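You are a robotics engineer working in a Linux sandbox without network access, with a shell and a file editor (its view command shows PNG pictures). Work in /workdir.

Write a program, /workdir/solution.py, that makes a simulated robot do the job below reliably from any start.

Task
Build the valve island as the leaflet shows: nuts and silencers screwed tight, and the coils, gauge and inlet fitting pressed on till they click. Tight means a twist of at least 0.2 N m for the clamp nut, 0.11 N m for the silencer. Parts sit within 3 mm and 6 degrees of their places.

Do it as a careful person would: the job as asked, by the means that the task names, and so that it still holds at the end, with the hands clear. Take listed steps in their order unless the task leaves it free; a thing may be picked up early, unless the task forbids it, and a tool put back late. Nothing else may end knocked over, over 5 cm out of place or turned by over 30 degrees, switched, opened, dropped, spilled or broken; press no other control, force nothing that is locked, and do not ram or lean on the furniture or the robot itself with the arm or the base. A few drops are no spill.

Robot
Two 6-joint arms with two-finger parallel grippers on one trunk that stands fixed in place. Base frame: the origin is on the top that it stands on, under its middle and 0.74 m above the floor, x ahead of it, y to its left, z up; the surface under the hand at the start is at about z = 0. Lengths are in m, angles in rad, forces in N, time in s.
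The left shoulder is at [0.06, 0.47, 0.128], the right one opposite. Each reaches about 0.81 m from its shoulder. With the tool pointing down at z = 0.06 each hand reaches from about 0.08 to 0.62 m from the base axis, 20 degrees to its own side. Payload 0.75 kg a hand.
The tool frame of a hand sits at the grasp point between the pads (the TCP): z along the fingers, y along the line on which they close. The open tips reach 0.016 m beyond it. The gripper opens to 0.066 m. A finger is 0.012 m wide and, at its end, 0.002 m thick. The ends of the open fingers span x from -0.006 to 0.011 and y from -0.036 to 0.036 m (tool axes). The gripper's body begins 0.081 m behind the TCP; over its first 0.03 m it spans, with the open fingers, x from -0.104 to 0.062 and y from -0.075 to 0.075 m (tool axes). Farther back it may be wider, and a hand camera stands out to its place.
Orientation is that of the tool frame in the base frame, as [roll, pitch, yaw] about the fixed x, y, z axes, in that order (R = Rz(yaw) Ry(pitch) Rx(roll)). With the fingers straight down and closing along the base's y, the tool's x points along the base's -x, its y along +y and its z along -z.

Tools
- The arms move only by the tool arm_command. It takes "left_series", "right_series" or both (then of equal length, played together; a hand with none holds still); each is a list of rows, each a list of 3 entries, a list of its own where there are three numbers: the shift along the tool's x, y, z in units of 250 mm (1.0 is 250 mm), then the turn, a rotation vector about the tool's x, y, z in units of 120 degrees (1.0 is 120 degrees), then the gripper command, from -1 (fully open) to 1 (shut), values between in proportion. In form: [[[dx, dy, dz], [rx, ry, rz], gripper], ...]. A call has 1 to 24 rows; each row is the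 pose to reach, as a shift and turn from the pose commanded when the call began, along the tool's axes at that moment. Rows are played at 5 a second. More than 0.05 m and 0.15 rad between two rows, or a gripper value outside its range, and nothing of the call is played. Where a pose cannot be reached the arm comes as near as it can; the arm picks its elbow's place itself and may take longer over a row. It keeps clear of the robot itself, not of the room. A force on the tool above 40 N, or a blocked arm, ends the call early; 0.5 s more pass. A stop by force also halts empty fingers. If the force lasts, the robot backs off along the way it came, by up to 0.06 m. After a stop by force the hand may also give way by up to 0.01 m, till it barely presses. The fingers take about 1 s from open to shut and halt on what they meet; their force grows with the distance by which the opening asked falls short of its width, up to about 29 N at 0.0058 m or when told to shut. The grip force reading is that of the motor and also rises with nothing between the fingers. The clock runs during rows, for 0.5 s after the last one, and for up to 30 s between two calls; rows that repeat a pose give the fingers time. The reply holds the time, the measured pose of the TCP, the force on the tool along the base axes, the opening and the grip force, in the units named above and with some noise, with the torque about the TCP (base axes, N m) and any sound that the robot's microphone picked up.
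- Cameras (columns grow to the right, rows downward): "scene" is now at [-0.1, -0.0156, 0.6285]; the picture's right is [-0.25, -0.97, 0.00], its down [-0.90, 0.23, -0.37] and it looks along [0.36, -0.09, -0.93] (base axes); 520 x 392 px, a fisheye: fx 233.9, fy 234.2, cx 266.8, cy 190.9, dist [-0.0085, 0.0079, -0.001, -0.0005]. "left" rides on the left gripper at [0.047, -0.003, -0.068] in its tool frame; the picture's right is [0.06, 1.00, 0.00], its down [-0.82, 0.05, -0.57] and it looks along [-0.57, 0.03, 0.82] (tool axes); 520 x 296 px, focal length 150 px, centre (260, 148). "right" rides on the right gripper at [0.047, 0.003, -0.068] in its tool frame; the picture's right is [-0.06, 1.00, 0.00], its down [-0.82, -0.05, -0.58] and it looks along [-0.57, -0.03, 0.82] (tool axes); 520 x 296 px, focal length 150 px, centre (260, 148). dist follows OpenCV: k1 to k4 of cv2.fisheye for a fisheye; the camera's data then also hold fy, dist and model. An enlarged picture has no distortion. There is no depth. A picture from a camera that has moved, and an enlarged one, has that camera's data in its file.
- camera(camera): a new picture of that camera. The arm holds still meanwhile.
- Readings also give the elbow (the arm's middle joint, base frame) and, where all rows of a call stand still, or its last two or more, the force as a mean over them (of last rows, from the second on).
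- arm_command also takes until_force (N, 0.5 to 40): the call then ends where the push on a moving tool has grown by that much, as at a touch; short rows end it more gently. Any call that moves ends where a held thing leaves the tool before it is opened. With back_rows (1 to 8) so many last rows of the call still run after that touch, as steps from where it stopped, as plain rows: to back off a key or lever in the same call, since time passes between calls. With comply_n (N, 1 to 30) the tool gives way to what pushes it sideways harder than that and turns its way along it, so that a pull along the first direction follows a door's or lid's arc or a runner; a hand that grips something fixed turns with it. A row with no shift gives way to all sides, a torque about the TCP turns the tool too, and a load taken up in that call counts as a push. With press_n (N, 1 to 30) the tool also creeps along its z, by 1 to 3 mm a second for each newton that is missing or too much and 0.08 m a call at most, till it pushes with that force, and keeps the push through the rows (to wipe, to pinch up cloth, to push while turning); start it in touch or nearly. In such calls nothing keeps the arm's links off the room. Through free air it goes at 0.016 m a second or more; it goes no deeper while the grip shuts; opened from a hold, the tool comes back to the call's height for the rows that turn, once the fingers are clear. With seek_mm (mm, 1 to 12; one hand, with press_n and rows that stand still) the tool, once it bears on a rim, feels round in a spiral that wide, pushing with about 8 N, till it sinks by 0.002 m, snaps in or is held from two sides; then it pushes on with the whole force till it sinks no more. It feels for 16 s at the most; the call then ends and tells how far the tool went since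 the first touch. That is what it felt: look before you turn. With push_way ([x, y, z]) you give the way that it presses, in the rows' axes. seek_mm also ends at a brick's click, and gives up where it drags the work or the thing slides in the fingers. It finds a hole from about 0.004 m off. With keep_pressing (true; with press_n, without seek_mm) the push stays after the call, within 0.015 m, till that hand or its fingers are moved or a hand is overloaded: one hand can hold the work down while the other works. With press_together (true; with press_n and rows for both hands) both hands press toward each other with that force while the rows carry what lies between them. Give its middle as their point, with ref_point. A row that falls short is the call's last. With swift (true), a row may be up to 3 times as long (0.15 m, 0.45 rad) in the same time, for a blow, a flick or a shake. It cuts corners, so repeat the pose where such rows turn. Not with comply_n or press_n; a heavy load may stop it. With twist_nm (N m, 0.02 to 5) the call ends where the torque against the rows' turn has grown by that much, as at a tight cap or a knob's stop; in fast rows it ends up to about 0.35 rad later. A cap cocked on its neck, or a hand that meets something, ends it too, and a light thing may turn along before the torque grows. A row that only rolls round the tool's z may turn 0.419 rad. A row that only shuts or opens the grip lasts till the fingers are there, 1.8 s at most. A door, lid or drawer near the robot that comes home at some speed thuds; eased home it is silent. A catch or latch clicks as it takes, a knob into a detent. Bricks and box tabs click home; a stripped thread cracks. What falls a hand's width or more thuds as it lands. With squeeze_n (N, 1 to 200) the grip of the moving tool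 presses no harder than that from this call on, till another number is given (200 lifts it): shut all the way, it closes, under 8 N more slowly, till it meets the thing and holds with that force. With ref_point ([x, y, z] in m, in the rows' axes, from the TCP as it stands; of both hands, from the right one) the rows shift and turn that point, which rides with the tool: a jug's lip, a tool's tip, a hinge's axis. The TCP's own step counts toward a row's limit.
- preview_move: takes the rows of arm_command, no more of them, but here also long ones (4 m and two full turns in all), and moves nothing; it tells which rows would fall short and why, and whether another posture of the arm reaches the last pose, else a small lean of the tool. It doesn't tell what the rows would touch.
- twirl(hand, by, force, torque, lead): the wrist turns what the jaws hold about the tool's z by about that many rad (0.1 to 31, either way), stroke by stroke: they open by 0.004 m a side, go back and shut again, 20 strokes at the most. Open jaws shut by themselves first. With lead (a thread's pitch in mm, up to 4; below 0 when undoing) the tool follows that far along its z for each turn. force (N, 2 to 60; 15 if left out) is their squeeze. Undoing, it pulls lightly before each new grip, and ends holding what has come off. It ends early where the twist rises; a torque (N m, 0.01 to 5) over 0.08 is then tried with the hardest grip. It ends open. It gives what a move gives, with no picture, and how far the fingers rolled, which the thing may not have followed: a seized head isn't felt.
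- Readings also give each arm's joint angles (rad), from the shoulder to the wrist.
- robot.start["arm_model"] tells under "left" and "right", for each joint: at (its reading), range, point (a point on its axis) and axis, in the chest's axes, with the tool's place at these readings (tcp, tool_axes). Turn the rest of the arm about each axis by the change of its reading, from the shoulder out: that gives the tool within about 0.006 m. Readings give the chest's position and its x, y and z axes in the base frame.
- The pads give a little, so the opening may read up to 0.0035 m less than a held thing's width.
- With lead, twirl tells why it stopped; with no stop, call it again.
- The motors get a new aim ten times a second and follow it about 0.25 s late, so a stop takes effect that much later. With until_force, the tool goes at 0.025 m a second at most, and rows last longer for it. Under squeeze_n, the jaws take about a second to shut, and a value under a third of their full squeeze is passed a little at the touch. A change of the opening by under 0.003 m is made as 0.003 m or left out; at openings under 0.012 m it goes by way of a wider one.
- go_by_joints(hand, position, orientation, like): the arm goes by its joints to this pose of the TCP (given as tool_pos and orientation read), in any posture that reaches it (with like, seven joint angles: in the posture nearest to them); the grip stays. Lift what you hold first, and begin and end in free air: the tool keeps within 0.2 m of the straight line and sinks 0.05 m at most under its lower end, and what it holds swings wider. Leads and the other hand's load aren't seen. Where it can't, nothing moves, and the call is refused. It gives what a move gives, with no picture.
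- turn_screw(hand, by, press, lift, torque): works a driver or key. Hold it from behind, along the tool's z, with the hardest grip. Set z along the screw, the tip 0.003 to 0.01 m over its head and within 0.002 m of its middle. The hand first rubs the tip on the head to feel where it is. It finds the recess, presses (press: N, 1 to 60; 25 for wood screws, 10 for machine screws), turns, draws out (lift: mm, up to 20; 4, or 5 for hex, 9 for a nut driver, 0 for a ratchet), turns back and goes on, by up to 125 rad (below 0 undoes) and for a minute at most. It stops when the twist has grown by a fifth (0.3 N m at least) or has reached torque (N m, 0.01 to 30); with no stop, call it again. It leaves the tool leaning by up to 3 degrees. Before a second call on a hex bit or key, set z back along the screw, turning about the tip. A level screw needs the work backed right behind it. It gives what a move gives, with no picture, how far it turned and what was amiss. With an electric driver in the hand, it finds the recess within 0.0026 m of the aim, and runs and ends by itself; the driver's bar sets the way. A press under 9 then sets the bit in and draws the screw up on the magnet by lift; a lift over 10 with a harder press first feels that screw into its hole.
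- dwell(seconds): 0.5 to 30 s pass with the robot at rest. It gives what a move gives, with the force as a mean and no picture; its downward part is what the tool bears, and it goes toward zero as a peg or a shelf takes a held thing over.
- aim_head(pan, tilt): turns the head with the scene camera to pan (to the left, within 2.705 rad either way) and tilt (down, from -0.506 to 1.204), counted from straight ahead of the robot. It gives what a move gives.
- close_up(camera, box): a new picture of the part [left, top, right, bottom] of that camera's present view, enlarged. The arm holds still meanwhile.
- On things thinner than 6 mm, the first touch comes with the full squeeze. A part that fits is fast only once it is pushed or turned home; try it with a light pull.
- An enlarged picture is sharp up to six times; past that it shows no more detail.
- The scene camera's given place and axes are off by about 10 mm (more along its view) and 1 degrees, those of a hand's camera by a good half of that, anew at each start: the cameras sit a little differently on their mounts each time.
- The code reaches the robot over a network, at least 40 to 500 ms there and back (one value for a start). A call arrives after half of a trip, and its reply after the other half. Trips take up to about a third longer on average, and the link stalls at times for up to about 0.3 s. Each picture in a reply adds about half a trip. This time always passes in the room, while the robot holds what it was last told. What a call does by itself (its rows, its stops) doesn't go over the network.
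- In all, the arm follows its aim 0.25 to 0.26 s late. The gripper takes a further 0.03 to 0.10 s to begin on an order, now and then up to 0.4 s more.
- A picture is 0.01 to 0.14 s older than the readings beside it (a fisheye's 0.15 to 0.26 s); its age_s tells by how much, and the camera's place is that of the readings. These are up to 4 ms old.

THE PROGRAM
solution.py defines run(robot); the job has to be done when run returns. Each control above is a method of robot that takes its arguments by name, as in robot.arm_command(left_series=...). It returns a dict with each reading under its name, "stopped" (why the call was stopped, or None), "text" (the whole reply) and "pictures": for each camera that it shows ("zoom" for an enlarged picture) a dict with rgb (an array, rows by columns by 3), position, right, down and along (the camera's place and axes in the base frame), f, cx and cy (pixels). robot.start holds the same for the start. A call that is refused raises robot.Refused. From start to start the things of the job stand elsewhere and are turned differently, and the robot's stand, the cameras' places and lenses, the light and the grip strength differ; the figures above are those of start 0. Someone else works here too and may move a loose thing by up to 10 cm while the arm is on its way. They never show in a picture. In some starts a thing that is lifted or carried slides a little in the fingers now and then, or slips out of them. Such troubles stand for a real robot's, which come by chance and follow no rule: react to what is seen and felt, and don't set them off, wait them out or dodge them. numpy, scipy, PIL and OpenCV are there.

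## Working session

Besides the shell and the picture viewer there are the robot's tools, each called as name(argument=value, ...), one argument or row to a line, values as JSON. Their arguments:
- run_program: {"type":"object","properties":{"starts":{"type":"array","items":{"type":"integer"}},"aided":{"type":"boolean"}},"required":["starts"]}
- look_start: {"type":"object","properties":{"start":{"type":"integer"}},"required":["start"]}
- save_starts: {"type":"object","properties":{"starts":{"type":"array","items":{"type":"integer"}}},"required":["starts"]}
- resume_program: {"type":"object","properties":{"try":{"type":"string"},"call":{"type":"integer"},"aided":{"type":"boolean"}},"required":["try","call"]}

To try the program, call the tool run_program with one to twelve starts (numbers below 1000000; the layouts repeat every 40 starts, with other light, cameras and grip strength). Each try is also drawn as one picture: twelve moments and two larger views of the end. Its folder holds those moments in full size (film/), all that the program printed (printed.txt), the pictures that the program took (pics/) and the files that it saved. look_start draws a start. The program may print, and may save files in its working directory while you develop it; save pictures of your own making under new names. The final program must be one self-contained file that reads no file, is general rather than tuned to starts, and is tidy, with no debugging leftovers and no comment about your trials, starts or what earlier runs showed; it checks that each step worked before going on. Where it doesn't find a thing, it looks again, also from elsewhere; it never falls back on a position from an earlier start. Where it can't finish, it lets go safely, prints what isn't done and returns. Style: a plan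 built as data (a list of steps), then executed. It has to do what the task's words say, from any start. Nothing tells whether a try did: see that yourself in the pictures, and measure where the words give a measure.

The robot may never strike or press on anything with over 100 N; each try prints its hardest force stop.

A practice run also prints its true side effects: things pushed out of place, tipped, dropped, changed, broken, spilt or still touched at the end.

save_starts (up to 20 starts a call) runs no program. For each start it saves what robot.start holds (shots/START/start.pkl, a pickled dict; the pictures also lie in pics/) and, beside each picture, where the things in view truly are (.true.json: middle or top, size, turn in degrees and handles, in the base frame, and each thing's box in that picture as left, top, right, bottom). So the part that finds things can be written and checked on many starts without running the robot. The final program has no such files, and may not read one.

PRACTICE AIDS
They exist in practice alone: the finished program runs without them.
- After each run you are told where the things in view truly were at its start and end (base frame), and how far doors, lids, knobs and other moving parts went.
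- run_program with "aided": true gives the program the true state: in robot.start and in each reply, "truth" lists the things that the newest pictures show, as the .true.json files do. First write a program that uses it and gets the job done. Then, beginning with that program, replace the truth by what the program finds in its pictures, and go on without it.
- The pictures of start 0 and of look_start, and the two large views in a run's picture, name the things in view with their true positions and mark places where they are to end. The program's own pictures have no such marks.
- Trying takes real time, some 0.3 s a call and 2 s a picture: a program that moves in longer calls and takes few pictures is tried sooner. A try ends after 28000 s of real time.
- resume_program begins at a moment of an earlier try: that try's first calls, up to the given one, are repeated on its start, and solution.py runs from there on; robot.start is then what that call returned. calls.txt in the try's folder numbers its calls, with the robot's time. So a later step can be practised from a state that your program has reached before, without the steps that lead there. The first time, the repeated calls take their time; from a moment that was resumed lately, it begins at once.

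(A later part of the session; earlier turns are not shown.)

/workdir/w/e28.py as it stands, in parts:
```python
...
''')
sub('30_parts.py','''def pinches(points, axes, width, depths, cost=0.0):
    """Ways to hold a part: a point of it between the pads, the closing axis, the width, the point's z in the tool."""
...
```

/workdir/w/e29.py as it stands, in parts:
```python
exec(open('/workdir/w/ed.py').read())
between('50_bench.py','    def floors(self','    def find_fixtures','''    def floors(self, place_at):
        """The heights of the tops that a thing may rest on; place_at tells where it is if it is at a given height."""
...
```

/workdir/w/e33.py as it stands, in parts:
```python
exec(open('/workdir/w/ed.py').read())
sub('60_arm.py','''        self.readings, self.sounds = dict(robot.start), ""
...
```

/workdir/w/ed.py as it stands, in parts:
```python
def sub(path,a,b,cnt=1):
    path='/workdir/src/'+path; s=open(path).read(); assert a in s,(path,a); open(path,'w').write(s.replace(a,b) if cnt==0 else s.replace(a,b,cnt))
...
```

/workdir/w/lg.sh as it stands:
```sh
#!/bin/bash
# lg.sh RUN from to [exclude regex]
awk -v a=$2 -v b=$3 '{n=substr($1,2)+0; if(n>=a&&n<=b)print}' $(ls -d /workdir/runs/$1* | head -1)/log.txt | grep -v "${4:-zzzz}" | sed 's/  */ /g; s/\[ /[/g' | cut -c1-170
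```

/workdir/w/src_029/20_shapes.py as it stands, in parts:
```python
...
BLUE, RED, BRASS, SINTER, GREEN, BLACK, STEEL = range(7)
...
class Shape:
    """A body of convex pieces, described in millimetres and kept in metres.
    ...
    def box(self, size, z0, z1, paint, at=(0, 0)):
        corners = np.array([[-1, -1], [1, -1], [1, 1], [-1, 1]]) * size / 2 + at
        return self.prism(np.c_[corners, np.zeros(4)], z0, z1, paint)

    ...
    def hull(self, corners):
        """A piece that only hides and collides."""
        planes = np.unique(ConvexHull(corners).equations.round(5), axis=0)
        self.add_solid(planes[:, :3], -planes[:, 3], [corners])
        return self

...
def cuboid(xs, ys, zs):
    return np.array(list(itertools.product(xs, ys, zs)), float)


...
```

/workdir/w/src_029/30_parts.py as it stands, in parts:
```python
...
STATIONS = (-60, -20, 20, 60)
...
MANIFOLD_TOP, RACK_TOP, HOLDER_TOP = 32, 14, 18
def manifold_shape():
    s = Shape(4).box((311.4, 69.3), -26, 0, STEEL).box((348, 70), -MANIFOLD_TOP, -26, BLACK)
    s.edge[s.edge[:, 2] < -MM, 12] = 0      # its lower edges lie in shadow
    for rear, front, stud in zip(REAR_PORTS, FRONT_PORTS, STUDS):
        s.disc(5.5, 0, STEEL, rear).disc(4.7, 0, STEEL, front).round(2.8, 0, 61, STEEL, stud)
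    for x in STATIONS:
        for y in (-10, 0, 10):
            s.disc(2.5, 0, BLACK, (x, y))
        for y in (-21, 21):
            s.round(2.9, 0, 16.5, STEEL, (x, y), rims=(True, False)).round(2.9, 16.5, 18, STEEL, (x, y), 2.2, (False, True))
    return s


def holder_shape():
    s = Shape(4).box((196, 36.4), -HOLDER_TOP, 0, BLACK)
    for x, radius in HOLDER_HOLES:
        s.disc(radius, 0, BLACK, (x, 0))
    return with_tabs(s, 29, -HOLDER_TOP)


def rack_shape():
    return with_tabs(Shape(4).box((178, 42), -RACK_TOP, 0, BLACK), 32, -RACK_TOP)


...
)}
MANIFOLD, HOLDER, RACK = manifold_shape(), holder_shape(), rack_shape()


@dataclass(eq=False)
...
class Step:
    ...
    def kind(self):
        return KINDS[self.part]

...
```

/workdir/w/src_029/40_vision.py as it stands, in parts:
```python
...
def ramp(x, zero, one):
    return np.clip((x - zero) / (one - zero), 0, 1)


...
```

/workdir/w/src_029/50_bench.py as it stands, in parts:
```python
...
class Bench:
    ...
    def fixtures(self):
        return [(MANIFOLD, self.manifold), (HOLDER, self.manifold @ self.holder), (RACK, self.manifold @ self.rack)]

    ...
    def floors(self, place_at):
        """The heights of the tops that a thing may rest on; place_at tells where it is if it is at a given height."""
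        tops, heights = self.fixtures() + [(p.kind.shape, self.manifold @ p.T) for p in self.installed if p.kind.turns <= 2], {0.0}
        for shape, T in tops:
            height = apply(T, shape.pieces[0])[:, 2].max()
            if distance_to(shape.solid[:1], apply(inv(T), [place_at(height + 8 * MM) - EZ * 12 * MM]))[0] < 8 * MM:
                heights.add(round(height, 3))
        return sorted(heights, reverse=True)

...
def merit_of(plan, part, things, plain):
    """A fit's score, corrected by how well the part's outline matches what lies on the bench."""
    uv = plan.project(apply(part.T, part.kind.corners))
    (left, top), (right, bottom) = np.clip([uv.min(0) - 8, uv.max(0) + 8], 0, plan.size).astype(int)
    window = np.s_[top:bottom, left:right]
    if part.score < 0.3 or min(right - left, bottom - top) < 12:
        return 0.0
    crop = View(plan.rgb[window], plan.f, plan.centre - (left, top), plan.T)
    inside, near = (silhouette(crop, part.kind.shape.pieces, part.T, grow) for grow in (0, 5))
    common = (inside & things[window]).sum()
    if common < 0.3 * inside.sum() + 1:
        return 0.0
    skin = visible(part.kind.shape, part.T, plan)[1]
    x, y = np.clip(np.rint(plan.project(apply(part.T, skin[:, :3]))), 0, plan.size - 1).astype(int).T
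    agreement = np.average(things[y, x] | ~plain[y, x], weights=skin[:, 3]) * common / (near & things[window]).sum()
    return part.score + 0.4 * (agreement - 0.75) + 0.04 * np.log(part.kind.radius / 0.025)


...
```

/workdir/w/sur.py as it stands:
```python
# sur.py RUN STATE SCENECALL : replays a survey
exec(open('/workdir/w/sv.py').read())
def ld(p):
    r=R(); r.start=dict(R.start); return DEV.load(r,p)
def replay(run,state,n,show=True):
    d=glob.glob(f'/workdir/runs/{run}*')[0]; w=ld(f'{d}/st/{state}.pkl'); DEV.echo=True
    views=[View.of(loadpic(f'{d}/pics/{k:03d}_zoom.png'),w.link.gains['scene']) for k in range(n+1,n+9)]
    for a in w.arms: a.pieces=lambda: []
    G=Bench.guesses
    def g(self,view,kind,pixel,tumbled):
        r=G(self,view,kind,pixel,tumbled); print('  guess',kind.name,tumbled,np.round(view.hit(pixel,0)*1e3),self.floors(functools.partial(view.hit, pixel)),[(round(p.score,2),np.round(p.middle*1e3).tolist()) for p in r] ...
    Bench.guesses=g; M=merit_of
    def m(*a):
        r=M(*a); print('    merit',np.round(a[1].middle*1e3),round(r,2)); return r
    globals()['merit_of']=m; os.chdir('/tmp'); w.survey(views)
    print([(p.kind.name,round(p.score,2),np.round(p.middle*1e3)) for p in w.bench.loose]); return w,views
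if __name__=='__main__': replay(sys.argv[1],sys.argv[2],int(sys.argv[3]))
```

View /workdir/w/c2.png

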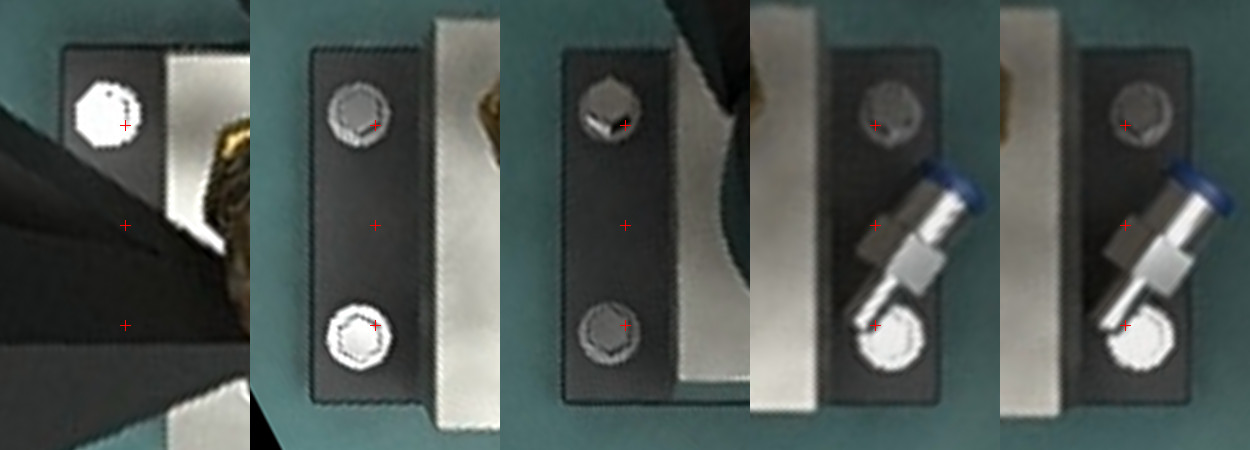

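```bash
cd /workdir; cat > w/e40.py <<'E'
exec(open('/workdir/w/ed.py').read())
sub('30_parts.py',".box((348, 70), -MANIFOLD_TOP, -26, BLACK)\n",".box((355, 70), -MANIFOLD_TOP, -26, BLACK)\n")
sub('30_parts.py',"""    for x in STATIONS:
        for y in (-10, 0, 10):""","""    for bolt in itertools.product((-168, 168), (-22, 22)):
        s.hull(cuboid((-5, 5), (-5, 5), (-26, -21)) + (*bolt, 0))
    for x in STATIONS:
        for y in (-10, 0, 10):""")
sub('30_parts.py',"MANIFOLD, HOLDER, RACK = manifold_shape(), holder_shape(), rack_shape()\n","""MANIFOLD, HOLDER, RACK = manifold_shape(), holder_shape(), rack_shape()
LEDGES = [Shape().box((10, 56), -MANIFOLD_TOP, -26, BLACK, (x, 0)) for x in (-166, 166)]     # the ends of the manifold's foot
""")
sub('50_bench.py',"""        tops, heights = self.fixtures() + [(p.kind.shape, self.manifold @ p.T) for p in self.installed if p.kind.turns <= 2], {0.0}
""","""        tops, heights = self.fixtures() + [(ledge, self.manifold) for ledge in LEDGES], {0.0}
        tops += [(p.kind.shape, self.manifold @ p.T) for p in self.installed if p.kind.turns <= 2]
""")
sub('50_bench.py',"""    if common < 0.3 * inside.sum() + 1:
""","""    if common < (0.3 - 0.22 * ramp(part.score, 0.55, 0.65)) * inside.sum() + 1:
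""")
E
python3 w/e40.py; sed -n 130,175p src/20_shapes.py; export OMP_NUM_THREADS=1 OPENBLAS_NUM_THREADS=1; python3 w/sur.py 029_start18 1128 1193 | head -8
```

```text
    @staticmethod
    def union(members):
        """One shape made of (shape, pose) pairs."""
        whole = Shape()
        for name, vectors in (("edge", 4), ("rod", 2), ("skin", 2)):
            blocks = [getattr(whole, name)]
            for shape, T in members:
                rows = getattr(shape, name).copy()
                for k in range(0, 3 * vectors, 3):
                    rows[:, k:k + 3] = rows[:, k:k + 3] @ T[:3, :3].T
                rows[:, :3] += T[:3, 3]
                blocks.append(rows)
            setattr(whole, name, np.vstack(blocks))
        whole.solid = np.concatenate([whole.solid] + [moved_solids(shape.solid, T) for shape, T in members])
        whole.pieces = [apply(T, piece) for shape, T in members for piece in shape.pieces]
        return whole

    @property
    def cloud(self):
        return np.vstack([self.edge[:, :3], self.skin[:, :3]])

    def outline(self, eye, up):
        """Edges that face the eye: point, direction, outward direction (zero inside the outline), weight, paint."""
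        e = self.edge
        sight = unit(eye - e[:, :3])
        a, b = (sight * e[:, 6:9]).sum(1), (sight * e[:, 9:12]).sum(1)
        fold = 1 - (e[:, 6:9] * e[:, 9:12]).sum(1)
        border = np.minimum(a, b) < 0.06
        weight = e[:, 12] * np.where(border | (fold < 1e-3), 1, 0.6 * fold)
        weight *= np.where(mirrors_bench(e[:, 13], np.maximum(e[:, 6:9] @ up, e[:, 9:12] @ up)), 0.4, 1)
        rows = np.c_[e[:, :6], (e[:, 6:9] + e[:, 9:12]) * (border & (fold > 1e-3))[:, None], weight, e[:, 13]]
        blocks = [rows[(np.maximum(a, b) > 0.06) & (weight > 0)]]
        r = self.rod
        height = ((eye - r[:, :3]) * r[:, 3:6]).sum(1, keepdims=True)
        across = eye - r[:, :3] - height * r[:, 3:6]
        cos = (r[:, 6:7] + r[:, 7:8] * height) / (np.linalg.norm(across, axis=1, keepdims=True) + 1e-9)
        across = unit(across)
        for side in (-1, 1):
            out = cos * across + side * np.sqrt(np.clip(1 - cos ** 2, 0, 1)) * np.cross(r[:, 3:6], across)
            rows = np.c_[r[:, :3] + out * r[:, 6:7], unit(r[:, 3:6] + out * r[:, 7:8]), out, r[:, 8:]]
            blocks.append(rows[np.abs(cos[:, 0]) < 0.7])
        return np.vstack(blocks)

    def surface(self, eye, up):
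        """Skin that faces the eye: point, apparent area, paint."""
        facing = (unit(eye - self.skin[:, :3]) * self.skin[:, 3:6]).sum(1)
  guess inlet fitting False [ 316. -136.    0.] [0.0] [(np.float64(0.71), [297.0, -122.0, 7.0])]
    merit [ 297. -122.    7.] 0.76
[1128 0s] survey [] missing [] strays [[0.304, 0.009, 0.0], [0.073, 0.737, 0.0], [0.304, 0.051, 0.0]]
[('inlet fitting', np.float64(0.71), array([ 297., -122.,    7.]))]
```

```bash
cd /workdir; sed -n 1,290p src/85_worker.py
```

```text
# ---------------------------------------------------------------- handling parts

MOST_TRIES = 14
PITCH = 1.0 * MM
STROKE_END = 2.7        # the last joint turns this far to either side when screwing


def carry_on(actions):
    """Does each action, whatever becomes of the ones before."""
    for action in actions:
        try:
            action()
        except TROUBLES as trouble:
            print(trouble)
            DEV.say("carry_on", trouble if isinstance(trouble, Setback) else "CRASH " + traceback.format_exc())  #dev


class Worker(Observer):
    """Carries out the steps of the plan."""

    def __init__(self, robot):
        super().__init__(robot)
        self.hold = self.current = self.view = None
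        self.attempt, self.banned = None, []    # the (arm, tool pose) that is being tried, and those that have failed
        self.last_seen, self.lost = np.array([0.3, 0, 0]), False
        self.misses = 0     # tries in a row at taking up a part

    def install(self, step):
        """Brings a part to its seat, by way of new holds where needed; tells whether it is installed."""
        self.banned, self.current = [], self.bench.take_back(step) if step.again else None
        for _ in range(MOST_TRIES):
            self.attempt = None
            try:
                if self.hold is None:
                    self.fetch(step)
                if self.deliver(step):
                    return True
            except TROUBLES as trouble:
                print(f"{step.part}: {trouble}")
                DEV.say("SETBACK", trouble if isinstance(trouble, Setback) else "CRASH " + traceback.format_exc())  #dev
                self.recover(step)
        return False

    def recover(self, step):
        """Lets go of a part that is fast or has slipped and looks where it is, and lifts the hands off."""
        hold, actions = self.hold, []
        if self.attempt is not None and (hold is None or hold.kept):
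            self.banned.append(self.attempt)
        if hold is not None and (hold.part.fast or not hold.kept):
            actions = [self.release, functools.partial(self.review, hold.arm, hold.part, step)]
        carry_on(actions + [functools.partial(self.lift_off, arm) for arm in self.arms])

    def lift_off(self, arm):
        if self.hold is None and arm.opening < 0.005:
            arm.set_grip(0.02)
        if arm.tool[2, 3] < TRAVEL_HEIGHT:
            arm.line(shift(z=0.04) @ arm.tool, 0.3, free=False)

    def review(self, arm, part, step):
        """Looks at a part that has left the hand at its seat; one that has left it elsewhere counts as lost."""
        arm.set_grip(FULL_OPENING)
        away = norm(part.middle - apply(self.bench.manifold @ step.T, part.kind.centre))
        if away > step.slide * MM + 0.035 or self.sight_loose(arm, part, step) is None:
            raise self.lose(part)

    def lose(self, part):
        self.bench.loose.remove(part)
        self.last_seen, self.lost, self.attempt, self.misses = part.middle, True, None, 0
        return Setback(f"the {part.kind.name} is not where it was")

    def stand_down(self):
        """Puts a part that is still in a hand back where it was taken up, and moves the hands clear."""
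        def put_back():
            if not self.hold.part.fast:
                self.travel(self.hold.arm, self.goal_for(shift(z=0.03) @ self.former_spot().T), self.hold.load)
                self.put_down(self.former_spot())

        carry_on([put_back, self.release] * (self.hold is not None) + [functools.partial(self.park, arm) for arm in self.arms])

    # -- picking up

    def fetch(self, step):
        if self.lost or not any(part.kind is step.kind for part in self.bench.loose):
            self.lost = False
            self.search(step.kind, self.last_seen)
        rightward = self.bench.manifold[:3, 0]
        parts = sorted((p for p in self.bench.loose if p.kind is step.kind), key=lambda p: (p is not self.current, p.middle @ rightward))
        parts = [part for part in parts if part.fast] or parts
        if not parts:
            raise Setback(f"no {step.part} is to be found")
        for part in parts:
            try:
                hop = plan_hop(self.arms, self.bench, part, step, self.banned)
            except Setback:
                continue
            self.current, self.last_seen, self.misses = part, part.middle, self.misses + 1
            if self.misses <= 3 or not self.drag(part, step):
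                return self.pick(part, *self.approach(part, step, hop))
            break
        else:
            if not any(self.drag(part, step) for part in parts):
                for part in parts:
                    self.doubt(part)
        raise Setback(f"no hand could take the {step.part} where it lay")

    def doubt(self, part):
        """Forgets a part unless a close look finds it again."""
        self.bench.loose.remove(part)
        self.inspect(part.middle * (1, 1, 0))
        if not any(p.kind is part.kind and norm(p.middle - part.middle) < 0.03 for p in self.bench.loose):
            self.bench.refuted.append((part.kind, part.middle))

    def drag(self, part, step):
        """Drags a part into the open with the fingertips on its top; tells whether there was a way to try that."""
        on_bench = not part.fast and part.kind.lowest(part.T) < 0.025
        choice = plan_drag(self.arms, self.bench, part, self.banned) if on_bench else None
        if choice is None:
            return False
        (arm, T, way), middle, self.misses = choice, part.middle, 0
        self.attempt, arm.grip = (arm, T), FULL_OPENING
        self.travel(arm, shift(z=LOOK_HEIGHT) @ T)
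        seen = self.sight_loose(arm, part, step)
        if seen is None:
            raise self.lose(part)
        if norm(part.middle - middle) < 0.01:
            T = shift(*(apply(seen, part.kind.centre) - middle)) @ T
            arm.set_grip(DRAG_OPENING)
            arm.line(shift(z=0.012) @ T, 0.3, hold=1)
            arm.settle(shift(z=0.012) @ T, FINGERTIPS, across=MM, along=3 * MM, yaw=3 * DEG, tries=2)
            arm.line(T, 0.15, hold=1, free=False)
            start, aims = arm.tool, [shift(*(way * share)) @ arm.aim for share in np.linspace(-0.5, 1.15, 24).clip(0)]
            arm.play(aims, press_n=8, push_way=(arm.tool[:3, :3].T @ -EZ).tolist())
            part.T = shift(*(arm.tool - start)[:2, 3]) @ part.T
            DEV.say("dragged", (arm.tool - start)[:3, 3] / MM, arm.force)  #dev
            arm.line(shift(z=0.04) @ arm.tool, 0.3, free=False)
        self.attempt, self.current = None, part
        return True

    def approach(self, part, step, hop):
        """Brings a hand over the part and looks; returns the plan and the tool pose for the grasp."""
        for look in range(4):
            arm, T = self.attempt = hop.arm, part.T @ hop.grasp
            arm.grip = FULL_OPENING
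            self.travel(arm, shift(z=LOOK_HEIGHT) @ T)
            seen = self.sight_loose(arm, part, step)
            if seen is None:
                raise self.lose(part)
            hop = plan_hop(self.arms, self.bench, part, step, self.banned, hop)
            distance, angle = gap(shift(z=LOOK_HEIGHT) @ seen @ hop.grasp, arm.tool)
            if hop.arm is arm and distance < 0.03 and angle < 25 * DEG:
                self.attempt = arm, part.T @ hop.grasp
                return hop, seen @ hop.grasp
            self.banned += [self.attempt] * (look > 0)
        raise Setback(f"no steady view of the {part.kind.name}")

    def pick(self, part, hop, T):
        arm, name = hop.arm, part.kind.name
        arm.grip = Surroundings(self.bench, part).widest(part.T @ hop.grasp, hop.width, (9, 7, 5, 4, 3))
        high, low = shift(z=0.045) @ T, shift(z=0.022) @ T
        arm.run(arm.straight(arm.tool, high) + arm.straight(high, low)[1:], 0.4, hold=1)
        arm.settle(low, across=0.8 * MM, along=3 * MM, yaw=1.5 * DEG, tries=1)
        arm.line(T, 0.2, hold=1)
        DEV.say("at grasp", DEV.mmdeg(inv(T) @ arm.tool), arm.force)  #dev
        if not -1.5 * MM < (arm.tool - T)[2, 3] < 1.2 * MM and arm.force[2] < 12:
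            arm.line(T, 0.1, hold=1)
            DEV.say("at grasp", DEV.mmdeg(inv(T) @ arm.tool), arm.force)  #dev
        if (arm.tool - T)[2, 3] > 4.5 * MM:
            raise Setback(f"the fingers did not get down beside the {name}")
        held = inv(arm.tool) @ T @ inv(hop.grasp)
        arm.set_grip(0.0)
        DEV.say("gripped", arm.opening / MM, hop.width / MM, self.link.readings[arm.side + "_gripper_force"])  #dev
        if not -4.5 * MM < arm.opening - hop.width < 3.5 * MM:
            arm.set_grip(max(arm.opening, hop.width) + 0.008)
            raise Setback(f"the fingers did not close on the {name}")
        held[1, 3] = inv(hop.grasp)[1, 3]
        self.bench.loose.remove(part)
        self.hold = Hold(arm, part, held, hop.width, hop.spot, arm.tool)
        self.attempt, self.misses = None, 0

    # -- bringing

    def deliver(self, step):
        """Takes the held part to its seat or to a place for a new hold; tells whether it is installed."""
        hold, spot = self.hold, self.hold.spot
        if spot is not None and spot.final and (hold.part.fast or self.stands_in(spot, step) and self.may_turn(spot, step)):
            seat = self.turn_in_place(spot, step)
        else:
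            spot = self.carry(step)
            seat = self.insert(spot, step) if spot.slide else self.put_down(spot)
        if spot.final:
            getattr(self, step.finish)(spot, step, seat)
            self.confirm(hold.arm, hold.part, step)
        else:
            self.release()
            hold.part.T = hold.part.T if spot.slide else spot.T
        return spot.final

    def goal_for(self, T):
        """The tool pose that gives the held part this pose."""
        return T @ inv(self.hold.T)

    def check_hold(self):
        if not self.hold.kept:
            raise Setback(f"the {self.hold.part.kind.name} has slipped out of the fingers")

    def carry(self, step):
        """Brings the held part over its spot; where it has shifted in the fingers, over one that suits the new hold."""
        hold, arm = self.hold, self.hold.arm
        for _ in range(3):
            spot, before, hold.spot = hold.spot or self.next_spot(step), hold.T, None
            self.attempt = arm, self.goal_for(spot.T)
            self.travel(arm, self.goal_for(shift(z=spot.slide + 0.02) @ spot.T), hold.load)
            self.check_hold()
            self.view = self.look_at_load(spot)
            distance, angle = gap(self.goal_for(spot.T), spot.T @ inv(before))
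            slant = np.arccos(np.clip(-hold.T[2, 2], -1, 1))
            if distance < 6 * MM and angle < 8 * DEG and slant < MOST_SLANT[step.finish if spot.final else None]:
                break
        return spot

    def next_spot(self, step):
        """Where to take the held part; back to where it came from if nothing can be done with this hold."""
        hold = self.hold
        try:
            return plan_hop(self.arms, self.bench, hold.part, step, self.banned, hold=hold).spot
        except Setback:
            self.banned.append((hold.arm, hold.origin))
            return self.former_spot()

    def former_spot(self):
        hold, kind = self.hold, self.hold.part.kind
        T = hold.origin @ hold.T
        return Spot(shift(z=max(kind.lowest(hold.part.T) - kind.lowest(T), 0)) @ T)

    def look_at_load(self, spot):
        hold = self.hold
        view = hold.arm.look(np.vstack([apply(hold.pose, hold.part.kind.corners), ball(spot.T[:3, 3] + EZ * spot.slide, 0.045)]))
        self.sight_held(hold.arm, view, hold, borne=self.height_over(spot.T) < spot.slide + 3 * MM)
        return view

    def seat_in(self, view, spot, step):
        """The spot as this picture has it; a part whose turn does not matter keeps the turn that it has."""
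        hold = self.hold
        manifold = self.sight_island(hold.arm, view, spot.T[:3, 3], moved_solids(hold.part.kind.shape.solid, hold.pose))
        seat = manifold @ inv(self.bench.manifold) @ spot.T
        if step.finish == "screw" or not spot.final:
            seat[:3, :3] = swing(hold.pose[:3, 2], seat[:3, 2]) @ hold.pose[:3, :3]
        DEV.say("off", DEV.mmdeg(inv(seat) @ hold.pose))  #dev
        return seat

    def hover(self, seat, height):
        hold, T = self.hold, self.goal_for(shift(z=height) @ seat)
        if abs((hold.arm.tool - T)[2, 3]) > 3 * MM:
            hold.arm.line(T, 0.15, hold=4)
        n = DEV.n  #dev
        yaw = min(0.6 * MM / hold.part.kind.radius, 1.5 * DEG)
        hold.arm.settle(T, hold.T[:3, 3], across=0.65 * MM, along=3 * MM, yaw=yaw, tries=4)
        DEV.say("settled", DEV.n - n, DEV.mmdeg(inv(seat) @ hold.pose))  #dev
        self.check_hold()

    def lower(self, seat, height, stride=2.5 * MM):
        """Lowers the held part by steps toward a height over its seat, until it is borne; returns its height."""
        hold, arm = self.hold, self.hold.arm
        start, way = shift(*(seat - hold.pose)[:2, 3]) @ arm.tool, max(self.height_over(seat) - height, 0)
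        for depth in np.linspace(0, way, int(np.ceil(way / stride)) + 1)[1:]:
            stopped = arm.line(shift(z=-depth) @ start, 0.08, hold=1, free=False)["stopped"]
            lag = (arm.tool - start)[2, 3] + depth
            DEV.say("lowered", lag / MM, DEV.mmdeg(inv(seat) @ hold.pose), arm.force)  #dev
            self.check_hold()
            if stopped or lag > 3.5 * MM or lag > 1.5 * MM and arm.force[2] > 5:
                break
        return self.height_over(seat)

    def height_over(self, seat):
        return (self.hold.pose - seat)[2, 3]

    def push(self, arm, force):
        """Pushes straight down until the force has grown by so much; the push ends with the call."""
        down = arm.aim[:3, :3] @ arm.tool[:3, :3].T @ -EZ
        depths = np.linspace(0, 0.012 + 0.003 * force, 20)[1:]
        if not arm.play([shift(*(down * depth)) @ arm.aim for depth in depths], until_force=force)["stopped"]:
            arm.play([shift(*(-down * depths[-1] * share)) @ arm.aim for share in (0.25, 0.5, 0.75, 1)])
        DEV.say("pushed", force, self.link.readings[arm.side + "_ft_force"], arm.tool[:3, 3] / MM)  #dev

    def put_down(self, spot):
        self.hold.arm.line(self.goal_for(shift(z=FALLS[-1] / 2) @ spot.T), 0.15, hold=1, free=False)
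        self.lower(spot.T, -6 * MM)
        return spot.T
```

```bash
cd /workdir; sed -n 291,540p src/85_worker.py; cat src/90_run.py
```

```text
    def insert(self, spot, step):
        """Sets the held part into its port or onto its pins as far as it slides; returns its seat."""
        hold, view = self.hold, self.view
        for _ in range(3):
            self.hover(self.seat_in(view, spot, step), spot.slide + 6.5 * MM)
            seat = self.seat_in(self.look_at_load(spot), spot, step)
            self.hover(seat, spot.slide + 4 * MM)
            found = (self.sway_on if step.kind.eyelets else self.feel_in)(spot, step, seat)
            if found is not None:
                return found
            hold.arm.line(self.goal_for(shift(z=spot.slide + 0.018) @ seat), 0.15, hold=2, free=False)
            self.check_hold()
            view = self.look_at_load(spot)
        raise Setback(f"the {step.part} does not go in")

    def feel_in(self, spot, step, seat):
        """Lowers the part and, if it is borne too early, feels round for the way in; returns its seat if it is in."""
        hold, arm = self.hold, self.hold.arm
        if self.enters(spot, step, seat, 1.1 * MM):
            return seat
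        arm.play([arm.aim] * 2, press_n=8, seek_mm=4, push_way=(arm.tool[:3, :3].T @ -EZ).tolist())
        self.push(arm, 1)
        felt = shift(*(hold.pose - seat)[:2, 3]) @ seat
        DEV.say("FELT", DEV.mmdeg(inv(seat) @ hold.pose))  #dev
        return felt if gap(felt, seat)[0] < 4.5 * MM and self.enters(spot, step, felt, 1.8 * MM) else None

    def sway_on(self, spot, step, seat):
        """Brings a long part a little way down over both studs; returns its seat if it got there.

        The part tips in the fingers where one end is borne, so each end that is not yet on sways until it drops.
        """
        hold, holes = self.hold, np.array(step.kind.eyelets)

        def heights():
            return (apply(hold.pose, holes) - apply(seat, holes))[:, 2]

        for sway in (1.2 * MM, 1.8 * MM, 2.6 * MM, 3.5 * MM):
            high, goals = heights() > spot.slide - 3 * MM, []
            top = np.clip(heights() + 1.5 * MM * high, spot.slide - 6.5 * MM, spot.slide + 2.5 * MM)
            for k, share in enumerate(np.r_[np.linspace(0, 0.55, 16), 0.7, 0.85, 1]):
                swayed = sway * (share < 1) * np.array([np.sin(k * 2.4) * high.all(), np.cos(k * 2.4), 0])
                rise = top + (spot.slide - 6.5 * MM - top) * share
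                ends = apply(seat, holes + np.outer(high, swayed)) + np.outer(rise, EZ)
                R = swing(seat[:3, 0], unit(ends[1] - ends[0])) @ seat[:3, :3]
                goals.append(self.goal_for(pose(R, ends.mean(0) - R @ step.kind.centre)))
            hold.arm.run(list(hold.arm.solve(np.array(goals))), 0.1, hold=1, free=False)
            self.lower(seat, spot.slide - 6.5 * MM)
            DEV.say("swayed", high, DEV.mmdeg(inv(seat) @ hold.pose), hold.arm.force)  #dev
            self.look_at_load(spot)
            DEV.say("ends", (heights() - spot.slide) / MM, DEV.mmdeg(inv(seat) @ hold.pose), DEV.true("bar", seat[:3, 3]))  #dev
            if heights().max() < spot.slide - 3 * MM:
                return seat
        return None

    def enters(self, spot, step, seat, slack):
        """Lowers the part and tells whether it goes in: by its depth or, where a thread stops it early, by a look."""
        if self.lower(seat, spot.slide - 8 * MM) < spot.slide - 4.5 * MM and not (step.thread and step.in_port):
            return True
        return step.thread > 0 and norm(self.seen_offset(spot, step, seat)[:2]) < slack

    def seen_offset(self, spot, step, seat):
        """How far from its seat a new picture shows the held part."""
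        view = self.look_at_load(spot)
        with contextlib.suppress(Setback):
            seat = self.seat_in(view, spot, step)
        return (self.hold.pose - seat)[:3, 3]

    def stands_in(self, spot, step):
        """Whether the held part was taken up from its own port, stud or pins."""
        offset = inv(spot.T) @ self.hold.part.T
        round_part = step.kind.turns > 4
        return (norm(offset[:2, 3]) < 3.5 * MM and offset[2, 2] > np.cos(8 * DEG)
                and offset[2, 3] < spot.slide + (3 if round_part else -4) * MM and (round_part or offset[0, 0] > np.cos(10 * DEG)))

    def may_turn(self, spot, step):
        """Whether the hand has room to give its turn to a part that is in its place."""
        hold, around = self.hold, Surroundings(self.bench)
        start, end = hold.arm.joints, hold.arm.solve(self.goal_for(spot.T))
        poses = [shift(z=spot.slide / 2) @ hold.arm.tool_at(q) for q in np.linspace(start, end, 12)]
        return step.finish != "press" or all(min(around.finger_room(T, hold.width), around.palm_room(T)) > MM for T in poses)

    def turn_in_place(self, spot, step):
        """Gives its turn to a part that is in its place already; returns its seat."""
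        hold = self.hold
        hold.spot, seat = None, hold.arm.drift @ spot.T
        seat[:2, 3] = hold.pose[:2, 3]
        if step.finish == "press":
            self.look_at_load(spot)
            self.square_up(seat)
        return seat

    def square_up(self, seat, most=2 * np.pi):
        """Turns the held part, where it stands, to agree with its seat."""
        arm = self.hold.arm
        q = arm.solve(self.goal_for(pose(seat[:3, :3], self.hold.pose[:3, 3])))
        if np.abs(q - arm.joints).max() < most:
            arm.run([q], 0.7, hold=1, free=False)

    # -- making fast

    def bed(self, spot, step, seat):
        """Lowers the held part until it is borne; returns how high over its seat a look then shows it."""
        self.lower(seat, 3 * MM, 6 * MM)
        self.lower(seat, -6 * MM)
        offset = self.seen_offset(spot, step, seat)
        tipped = step.kind.eyelets and offset[2] > 6 * MM
        if tipped:      # it would jam if it were lifted like that
            self.sway_on(spot, step, seat)
        if tipped or norm(offset[:2]) > 3.5 * MM or offset[2] > spot.slide - 2 * MM:
            raise Setback(f"the {step.part} does not go down to its seat")
        return offset[2]

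    def lay(self, spot, step, seat):
        height = self.bed(spot, step, seat)
        for force in (8, 14):
            if height > 3 * MM:
                self.push(self.hold.arm, force)
                height = self.seen_offset(spot, step, seat)[2]
        self.release()

    def press(self, spot, step, seat):
        """Presses the part home in the grip and, unless it has clicked and stays so, with the fingertips on its top."""
        hold, arm, link = self.hold, self.hold.arm, self.link
        link.clicked = False
        self.bed(spot, step, seat)
        seat = step.kind.nearest(seat, hold.pose)
        if step.kind.turns > 4 and abs(rotvec(inv(seat) @ hold.pose)[2]) > 3 * DEG:
            self.square_up(seat, most=0.7)
        hold.part.fast = True
        self.push_till_click(arm, (20, 27))
        link.clicked = link.clicked or self.is_fast()
        self.release()
        if not link.clicked:
            top = apply(hold.part.T, 2 * step.kind.centre)
            arm.set_grip(hold.width / 2)
            arm.line(shift(*(top + EZ * 5 * MM - apply(arm.tool, FINGERTIPS))) @ arm.tool, 0.3, hold=2)
            self.push_till_click(arm, (20, 27, 33))
            arm.line(shift(z=0.04) @ arm.tool, 0.3, free=False)
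        if not link.clicked:
            raise Setback(f"the {step.part} did not click")

    def push_till_click(self, arm, forces):
        for force in forces:
            if not self.link.clicked:
                self.push(arm, force)

    def is_fast(self):
        """Tries the held part with a light pull."""
        arm = self.hold.arm
        aim, height = arm.aim, arm.tool[2, 3]
        arm.line(shift(z=0.0065) @ arm.tool, 0.2, hold=1, free=False)
        fast = arm.tool[2, 3] - height < 3 * MM and arm.force[2] < -8 and self.hold.kept
        DEV.say("pulled", (arm.tool[2, 3] - height) / MM, arm.force)  #dev
        arm.play([aim] * 2)
        return fast

    def roll(self, by, sink=0.0, rest=0, **options):
        """Turns the hand about the axis of the held part while it sinks by so much."""
        arm, axis, count = self.hold.arm, shift(*self.hold.T[:2, 3]), int(abs(by) / 0.4) + 1
        aims = [arm.aim @ axis @ spin(by * k / count) @ shift(z=sink * k / count) @ inv(axis) for k in range(1, count + 1)]
        return arm.play(aims + aims[-1:] * rest, **options)

    def screw(self, spot, step, seat):
        """Turns the part stroke by stroke, with the hand following the thread down, until it is tight."""
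        hold, arm, part = self.hold, self.hold.arm, self.hold.part
        axis, margin = apply(hold.pose, EZ * inv(hold.T)[2, 3]), 0.13
        lowest = seat[2, 3] + spot.slide * step.in_port + FINGERTIPS[2] + 6 * MM
        if axis[2] < lowest - 2 * MM:       # the part has slid up between the fingers
            axis[2] = lowest
            self.regrip(axis, firmly=False)
        for _ in range(20):
            start = arm.joints[5]
            by = min(STROKE_END - start, 2 * np.pi * step.turns - part.turned)
            stopped = self.roll(by, PITCH * by / (2 * np.pi), twist_nm=step.torque)["stopped"]
            part.turned += arm.joints[5] - start
            axis[2] = max(axis[2] - PITCH * (arm.joints[5] - start) / (2 * np.pi), lowest)
            self.log("turned", part.turned, seat)  #dev
            self.check_hold()
            if not part.fast and (by > 1.5 or stopped):
                if not self.is_fast():
                    raise Setback(f"the thread of the {step.part} has not caught")
                part.fast = True
            if part.turned > 2 * np.pi * (step.turns - 0.1) or stopped and self.tighten(step.torque + margin, seat):
                return self.release()
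            margin = max(margin - 0.015 * bool(stopped), 0.07)
            self.regrip(axis, firmly=bool(stopped))
            self.log("back", part.turned, seat)  #dev
        raise Setback(f"the {step.part} does not get tight")

    def regrip(self, axis, firmly):
        """Opens, turns back and takes hold at a point of the part's axis; for a firm twist, with the middle of the pads."""
        hold, arm = self.hold, self.hold.arm
        arm.set_grip(hold.width + 0.012)
        hold.T[:2, 3] = 0
        if axis[2] - arm.tool[2, 3] > 1.5 * MM:
            arm.line(pose(arm.tool[:3, :3], axis), 0.2, hold=1)
        else:
            arm.play([shift(*(0.7 * (axis - arm.tool[:3, 3]))) @ arm.aim])
        self.roll((-1.5 if firmly else -STROKE_END) - arm.joints[5])
        if firmly:
            hold.T[0, 3] = PAD_MIDDLE
            arm.settle(shift(*(axis - apply(arm.tool, EX * PAD_MIDDLE))) @ arm.tool, across=0.8 * MM, along=1.5 * MM, yaw=1, tries=2)
        arm.set_grip(0.0)
        self.check_hold()

    def log(self, tag, turned, seat):  #dev
        arm = self.hold.arm; r = self.link.readings  #dev
        DEV.say(tag, turned, (arm.tool - seat)[:3, 3] / MM, "j6", arm.joints[5], "lag", (arm.joints_of(arm.aim) - arm.joints)[5] * 1e3, "tq", float(np.dot(r[arm.side + "_wrist_torque"], arm.read[:3, 2])), r[arm.side + "_ft_force"], arm.opening / MM)  #dev

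    def tighten(self, torque, seat):
        """Turns on in small steps; tells whether the twist reaches a torque before the stroke ends or the fingers slide."""
        hold, arm, twists = self.hold, self.hold.arm, [0.0] * 3
        start = hold.pose
        while len(twists) < 33 and arm.joints[5] < 2.95 and norm((hold.pose - start)[:2, 3]) < 2.5 * MM:
            self.roll(0.035, rest=1)
            twists.append(arm.twist)
            self.log("tighten", 0, seat)  #dev
            if np.mean(twists[-3:]) > torque:
                return True
            if len(twists) > 8 and max(twists[-6:]) < 0.1:
                break
        return False

    def release(self):
        """Lets go and lifts the hand off."""
        hold, arm = self.hold, self.hold.arm
        hold.part.T, self.hold = hold.pose, None
        opening = Surroundings(self.bench).widest(arm.tool, hold.width, (6, 4, 3, 2))
        self.bench.loose.append(hold.part)
        arm.set_grip(opening)
        arm.line(shift(z=0.055) @ arm.tool, 0.3, free=False)

    def confirm(self, arm, part, step):
        """Looks whether the part sits at its place, and books it as installed if so."""
        kind, seat = part.kind, self.bench.manifold @ step.T
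        self.review(arm, part, step)
        offset = inv(seat) @ kind.nearest(part.T, seat)
        DEV.say("RESULT", step.part, DEV.mmdeg(shift(*-kind.centre) @ offset @ shift(*kind.centre)), DEV.true(part.kind.name, part.middle))  #dev
        error = apply(offset, kind.centre) - kind.centre - EZ * max(step.thread * MM - step.turns * PITCH, 0)
        angle = np.arccos(min(offset[2, 2], 1)) if step.thread else norm(rotvec(offset))
        if norm(error[:2]) > (3 if step.finish == "lay" else 6) * MM or abs(error[2]) > 3.2 * MM or angle > 5 * DEG:
            raise Setback(f"the {step.part} does not sit at its place")
        self.bench.loose.remove(part)
        self.bench.installed.append(Part(kind, step.T))


# ---------------------------------------------------------------- the job

def run(robot):
    worker, to_do = Worker(robot), list(PLAN)
    try:
        worker.prepare()
        DEV.save(worker)  #dev
        while to_do and worker.install(to_do[0]):
            to_do.pop(0)
    except TROUBLES as trouble:
        print(trouble)
    worker.stand_down()
    print("not done: " + ", ".join(step.part for step in to_do) if to_do else "the valve island is built")
```

```bash
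cd /workdir; bash w/lg.sh 029_start19 590 640 | cut -c1-260 | head -50
```

```text
[592 1070s] at grasp [0.01 -0.05 1.9 0.08 0.51 -0.04] [-0.2 0.6 2.6]
[593 1072s] at grasp [1.29 -0.18 2.89 -0.12 0.09 0.06] [0.9 5. -2.3]
[594 1073s] gripped 24.6 25.1 32.8
[598 1081s] held 0.9 [-4.57 0.67 0.4 ] [-0.22 0.23 6.69]
[598 1081s] island 1 0.74 1148.83 [-0.3 -0.74 -0.51] [0.2 -0.28 0.31]
[598 1081s] off [-5.25 2.1 28.73 -0.17 0.92 0. ]
[600 1086s] settled 1 [0.06 -0.14 17.51 0.05 -0.08 0.17]
[601 1086s] held 0.9 [-0.16 0.52 0.19] [-0.19 -0.05 4.11]
[601 1086s] island 1 0.74 963.17 [-0.13 -0.37 -0.23] [-0.03 0.15 0.53]
[601 1086s] off [-1.68 -0.85 16.55 -0.27 -0.38 -0. ]
[604 1091s] settled 3 [0.08 0.15 14.44 0.31 -0.51 -0.15]
[605 1093s] lowered 0.24 [0.46 0.39 12.31 0.37 -0.71 -0.18] [1. 2. 1.9]
[606 1094s] lowered -0.3 [0.35 0.13 9.41 0.27 -0.64 -0.21] [0.9 2.2 2.5]
[607 1095s] lowered -0.83 [1.5 0.53 6.52 0.35 -0.7 -0.34] [1.4 4.2 5.7]
[608 1096s] lowered 1.53 [1.59 0.58 6.51 0.55 -0.93 -0.23] [4.5 10.1 0.7]
[608 1096s] SETBACK arm_command was refused: row 1 steps farther than a row can; nothing moved
[609 1099s] hop clamp nut right cost 0.42 legs 1 slant 0.3 checked 6 [140.27 -100.88 0.05 0.34 -0.17 -57.32] -> [231.08 -40.82 80.06 0. 0. -0.17]
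[612 1104s] held 0.87 [0.03 0.18 -0.23] [-0.29 -0.31 0.78]
[612 1104s] island 1 0.76 987.76 [0.34 -0.22 -0.11] [-0.2 0.01 0.19]
[612 1104s] off [-1.67 -1.34 32.1 -0.05 0.58 0. ]
[614 1109s] settled 1 [-0.38 -0.4 18.09 -0.24 0.08 0.02]
[615 1109s] held 0.91 [-0.03 0.03 0.1 ] [-0.14 0.07 -0.11]
[615 1109s] island 1 0.8 841.04 [0.29 0.05 0.12] [-0.2 -0.16 0.08]
[615 1109s] off [-0.42 -1.56 17.38 -0.49 0.25 -0. ]
[616 1111s] settled 1 [0.43 0.21 16.54 -0.26 0.16 0.09]
[617 1113s] lowered -2.31 [0. -0.27 11.91 -0.14 0.04 -0.02] [1.1 1. 1.8]
[618 1114s] lowered -0.86 [-0.58 -0.1 11.07 -0.19 0.24 0.31] [-1.7 -3.4 -0.6]
[619 1115s] lowered -1.57 [0.09 0.11 8.05 -0.13 0.11 0.28] [-0.1 1.2 2.6]
[620 1116s] lowered -0.76 [0.1 0.15 6.53 -0.3 0.09 0.16] [-1. -2. 4.7]
[621 1118s] lowered 1.54 [0.02 0.19 6.53 -0.18 0.07 0.16] [0.6 2.4 12.8]
[621 1118s] SETBACK arm_command was refused: row 1 steps farther than a row can; nothing moved
[622 1120s] hop clamp nut right cost 0.61 legs 1 slant 0.75 checked 7 [140.27 -100.88 0.05 0.34 -0.17 -57.32] -> [231.08 -40.82 80.06 0. 0. -30.17]
[624 1123s] held 0.9 [-0.09 0.1 0.23] [0.63 -0.47 0.76]
[625 1123s] island 2 0.82 995.58 [-0.59 -0.63 -0.15] [0.5 -0.55 0.01]
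[625 1123s] off [0.83 0.42 30.64 -0.13 0.14 0. ]
[627 1128s] settled 1 [-0.23 0.52 16.64 0.05 0.1 -0.13]
[628 1128s] held 0.93 [0.1 -0.01 0.1 ] [-0.04 -0.06 -0.24]
[629 1128s] island 2 0.84 916.65 [-0.74 -0.14 -0.29] [0.42 -0.6 -0.03]
[629 1128s] off [0.41 -0.34 16.45 0.01 0.26 -0. ]
[629 1128s] settled 0 [0.41 -0.34 16.45 0.01 0.26 -0. ]
[630 1130s] lowered 0.23 [0.14 1.35 14.38 0.24 0.28 -0.1 ] [0. -0.5 1.4]
[631 1131s] lowered 1.7 [0.29 1.52 13.56 0.25 0.2 0.01] [0.6 -0.1 5.5]
[632 1131s] held 0.93 [0.04 0.02 -0.05] [0.01 0.12 -0.03]
[633 1131s] island 2 0.82 901.7 [-0.59 -0.42 -0.26] [0.43 -0.55 -0.02]
[633 1131s] off [0.25 1.24 13.45 0.24 -0.04 0. ]
[634 1149s] > arm_command {'press_n': 8, 'seek_mm': 4} the right tool went since the first touch: [-0.0001, -0.0006, -0.0009]
[635 1150s] > arm_command {'until_force': 1} stopped in row 3 (right hand): the force on the tool changed by as much as was asked
[635 1150s] pushed 1 [-0.3, -1.2, -1.9] [234.01 -46.37 104.61]
[635 1150s] FELT [0.99 0.4 5.46 0.45 -0.78 -1.57]
[636 1152s] lowered 0.48 [0.01 0.08 5.48 0.49 -0.74 -1.57] [0.4 1.1 10.4]
```

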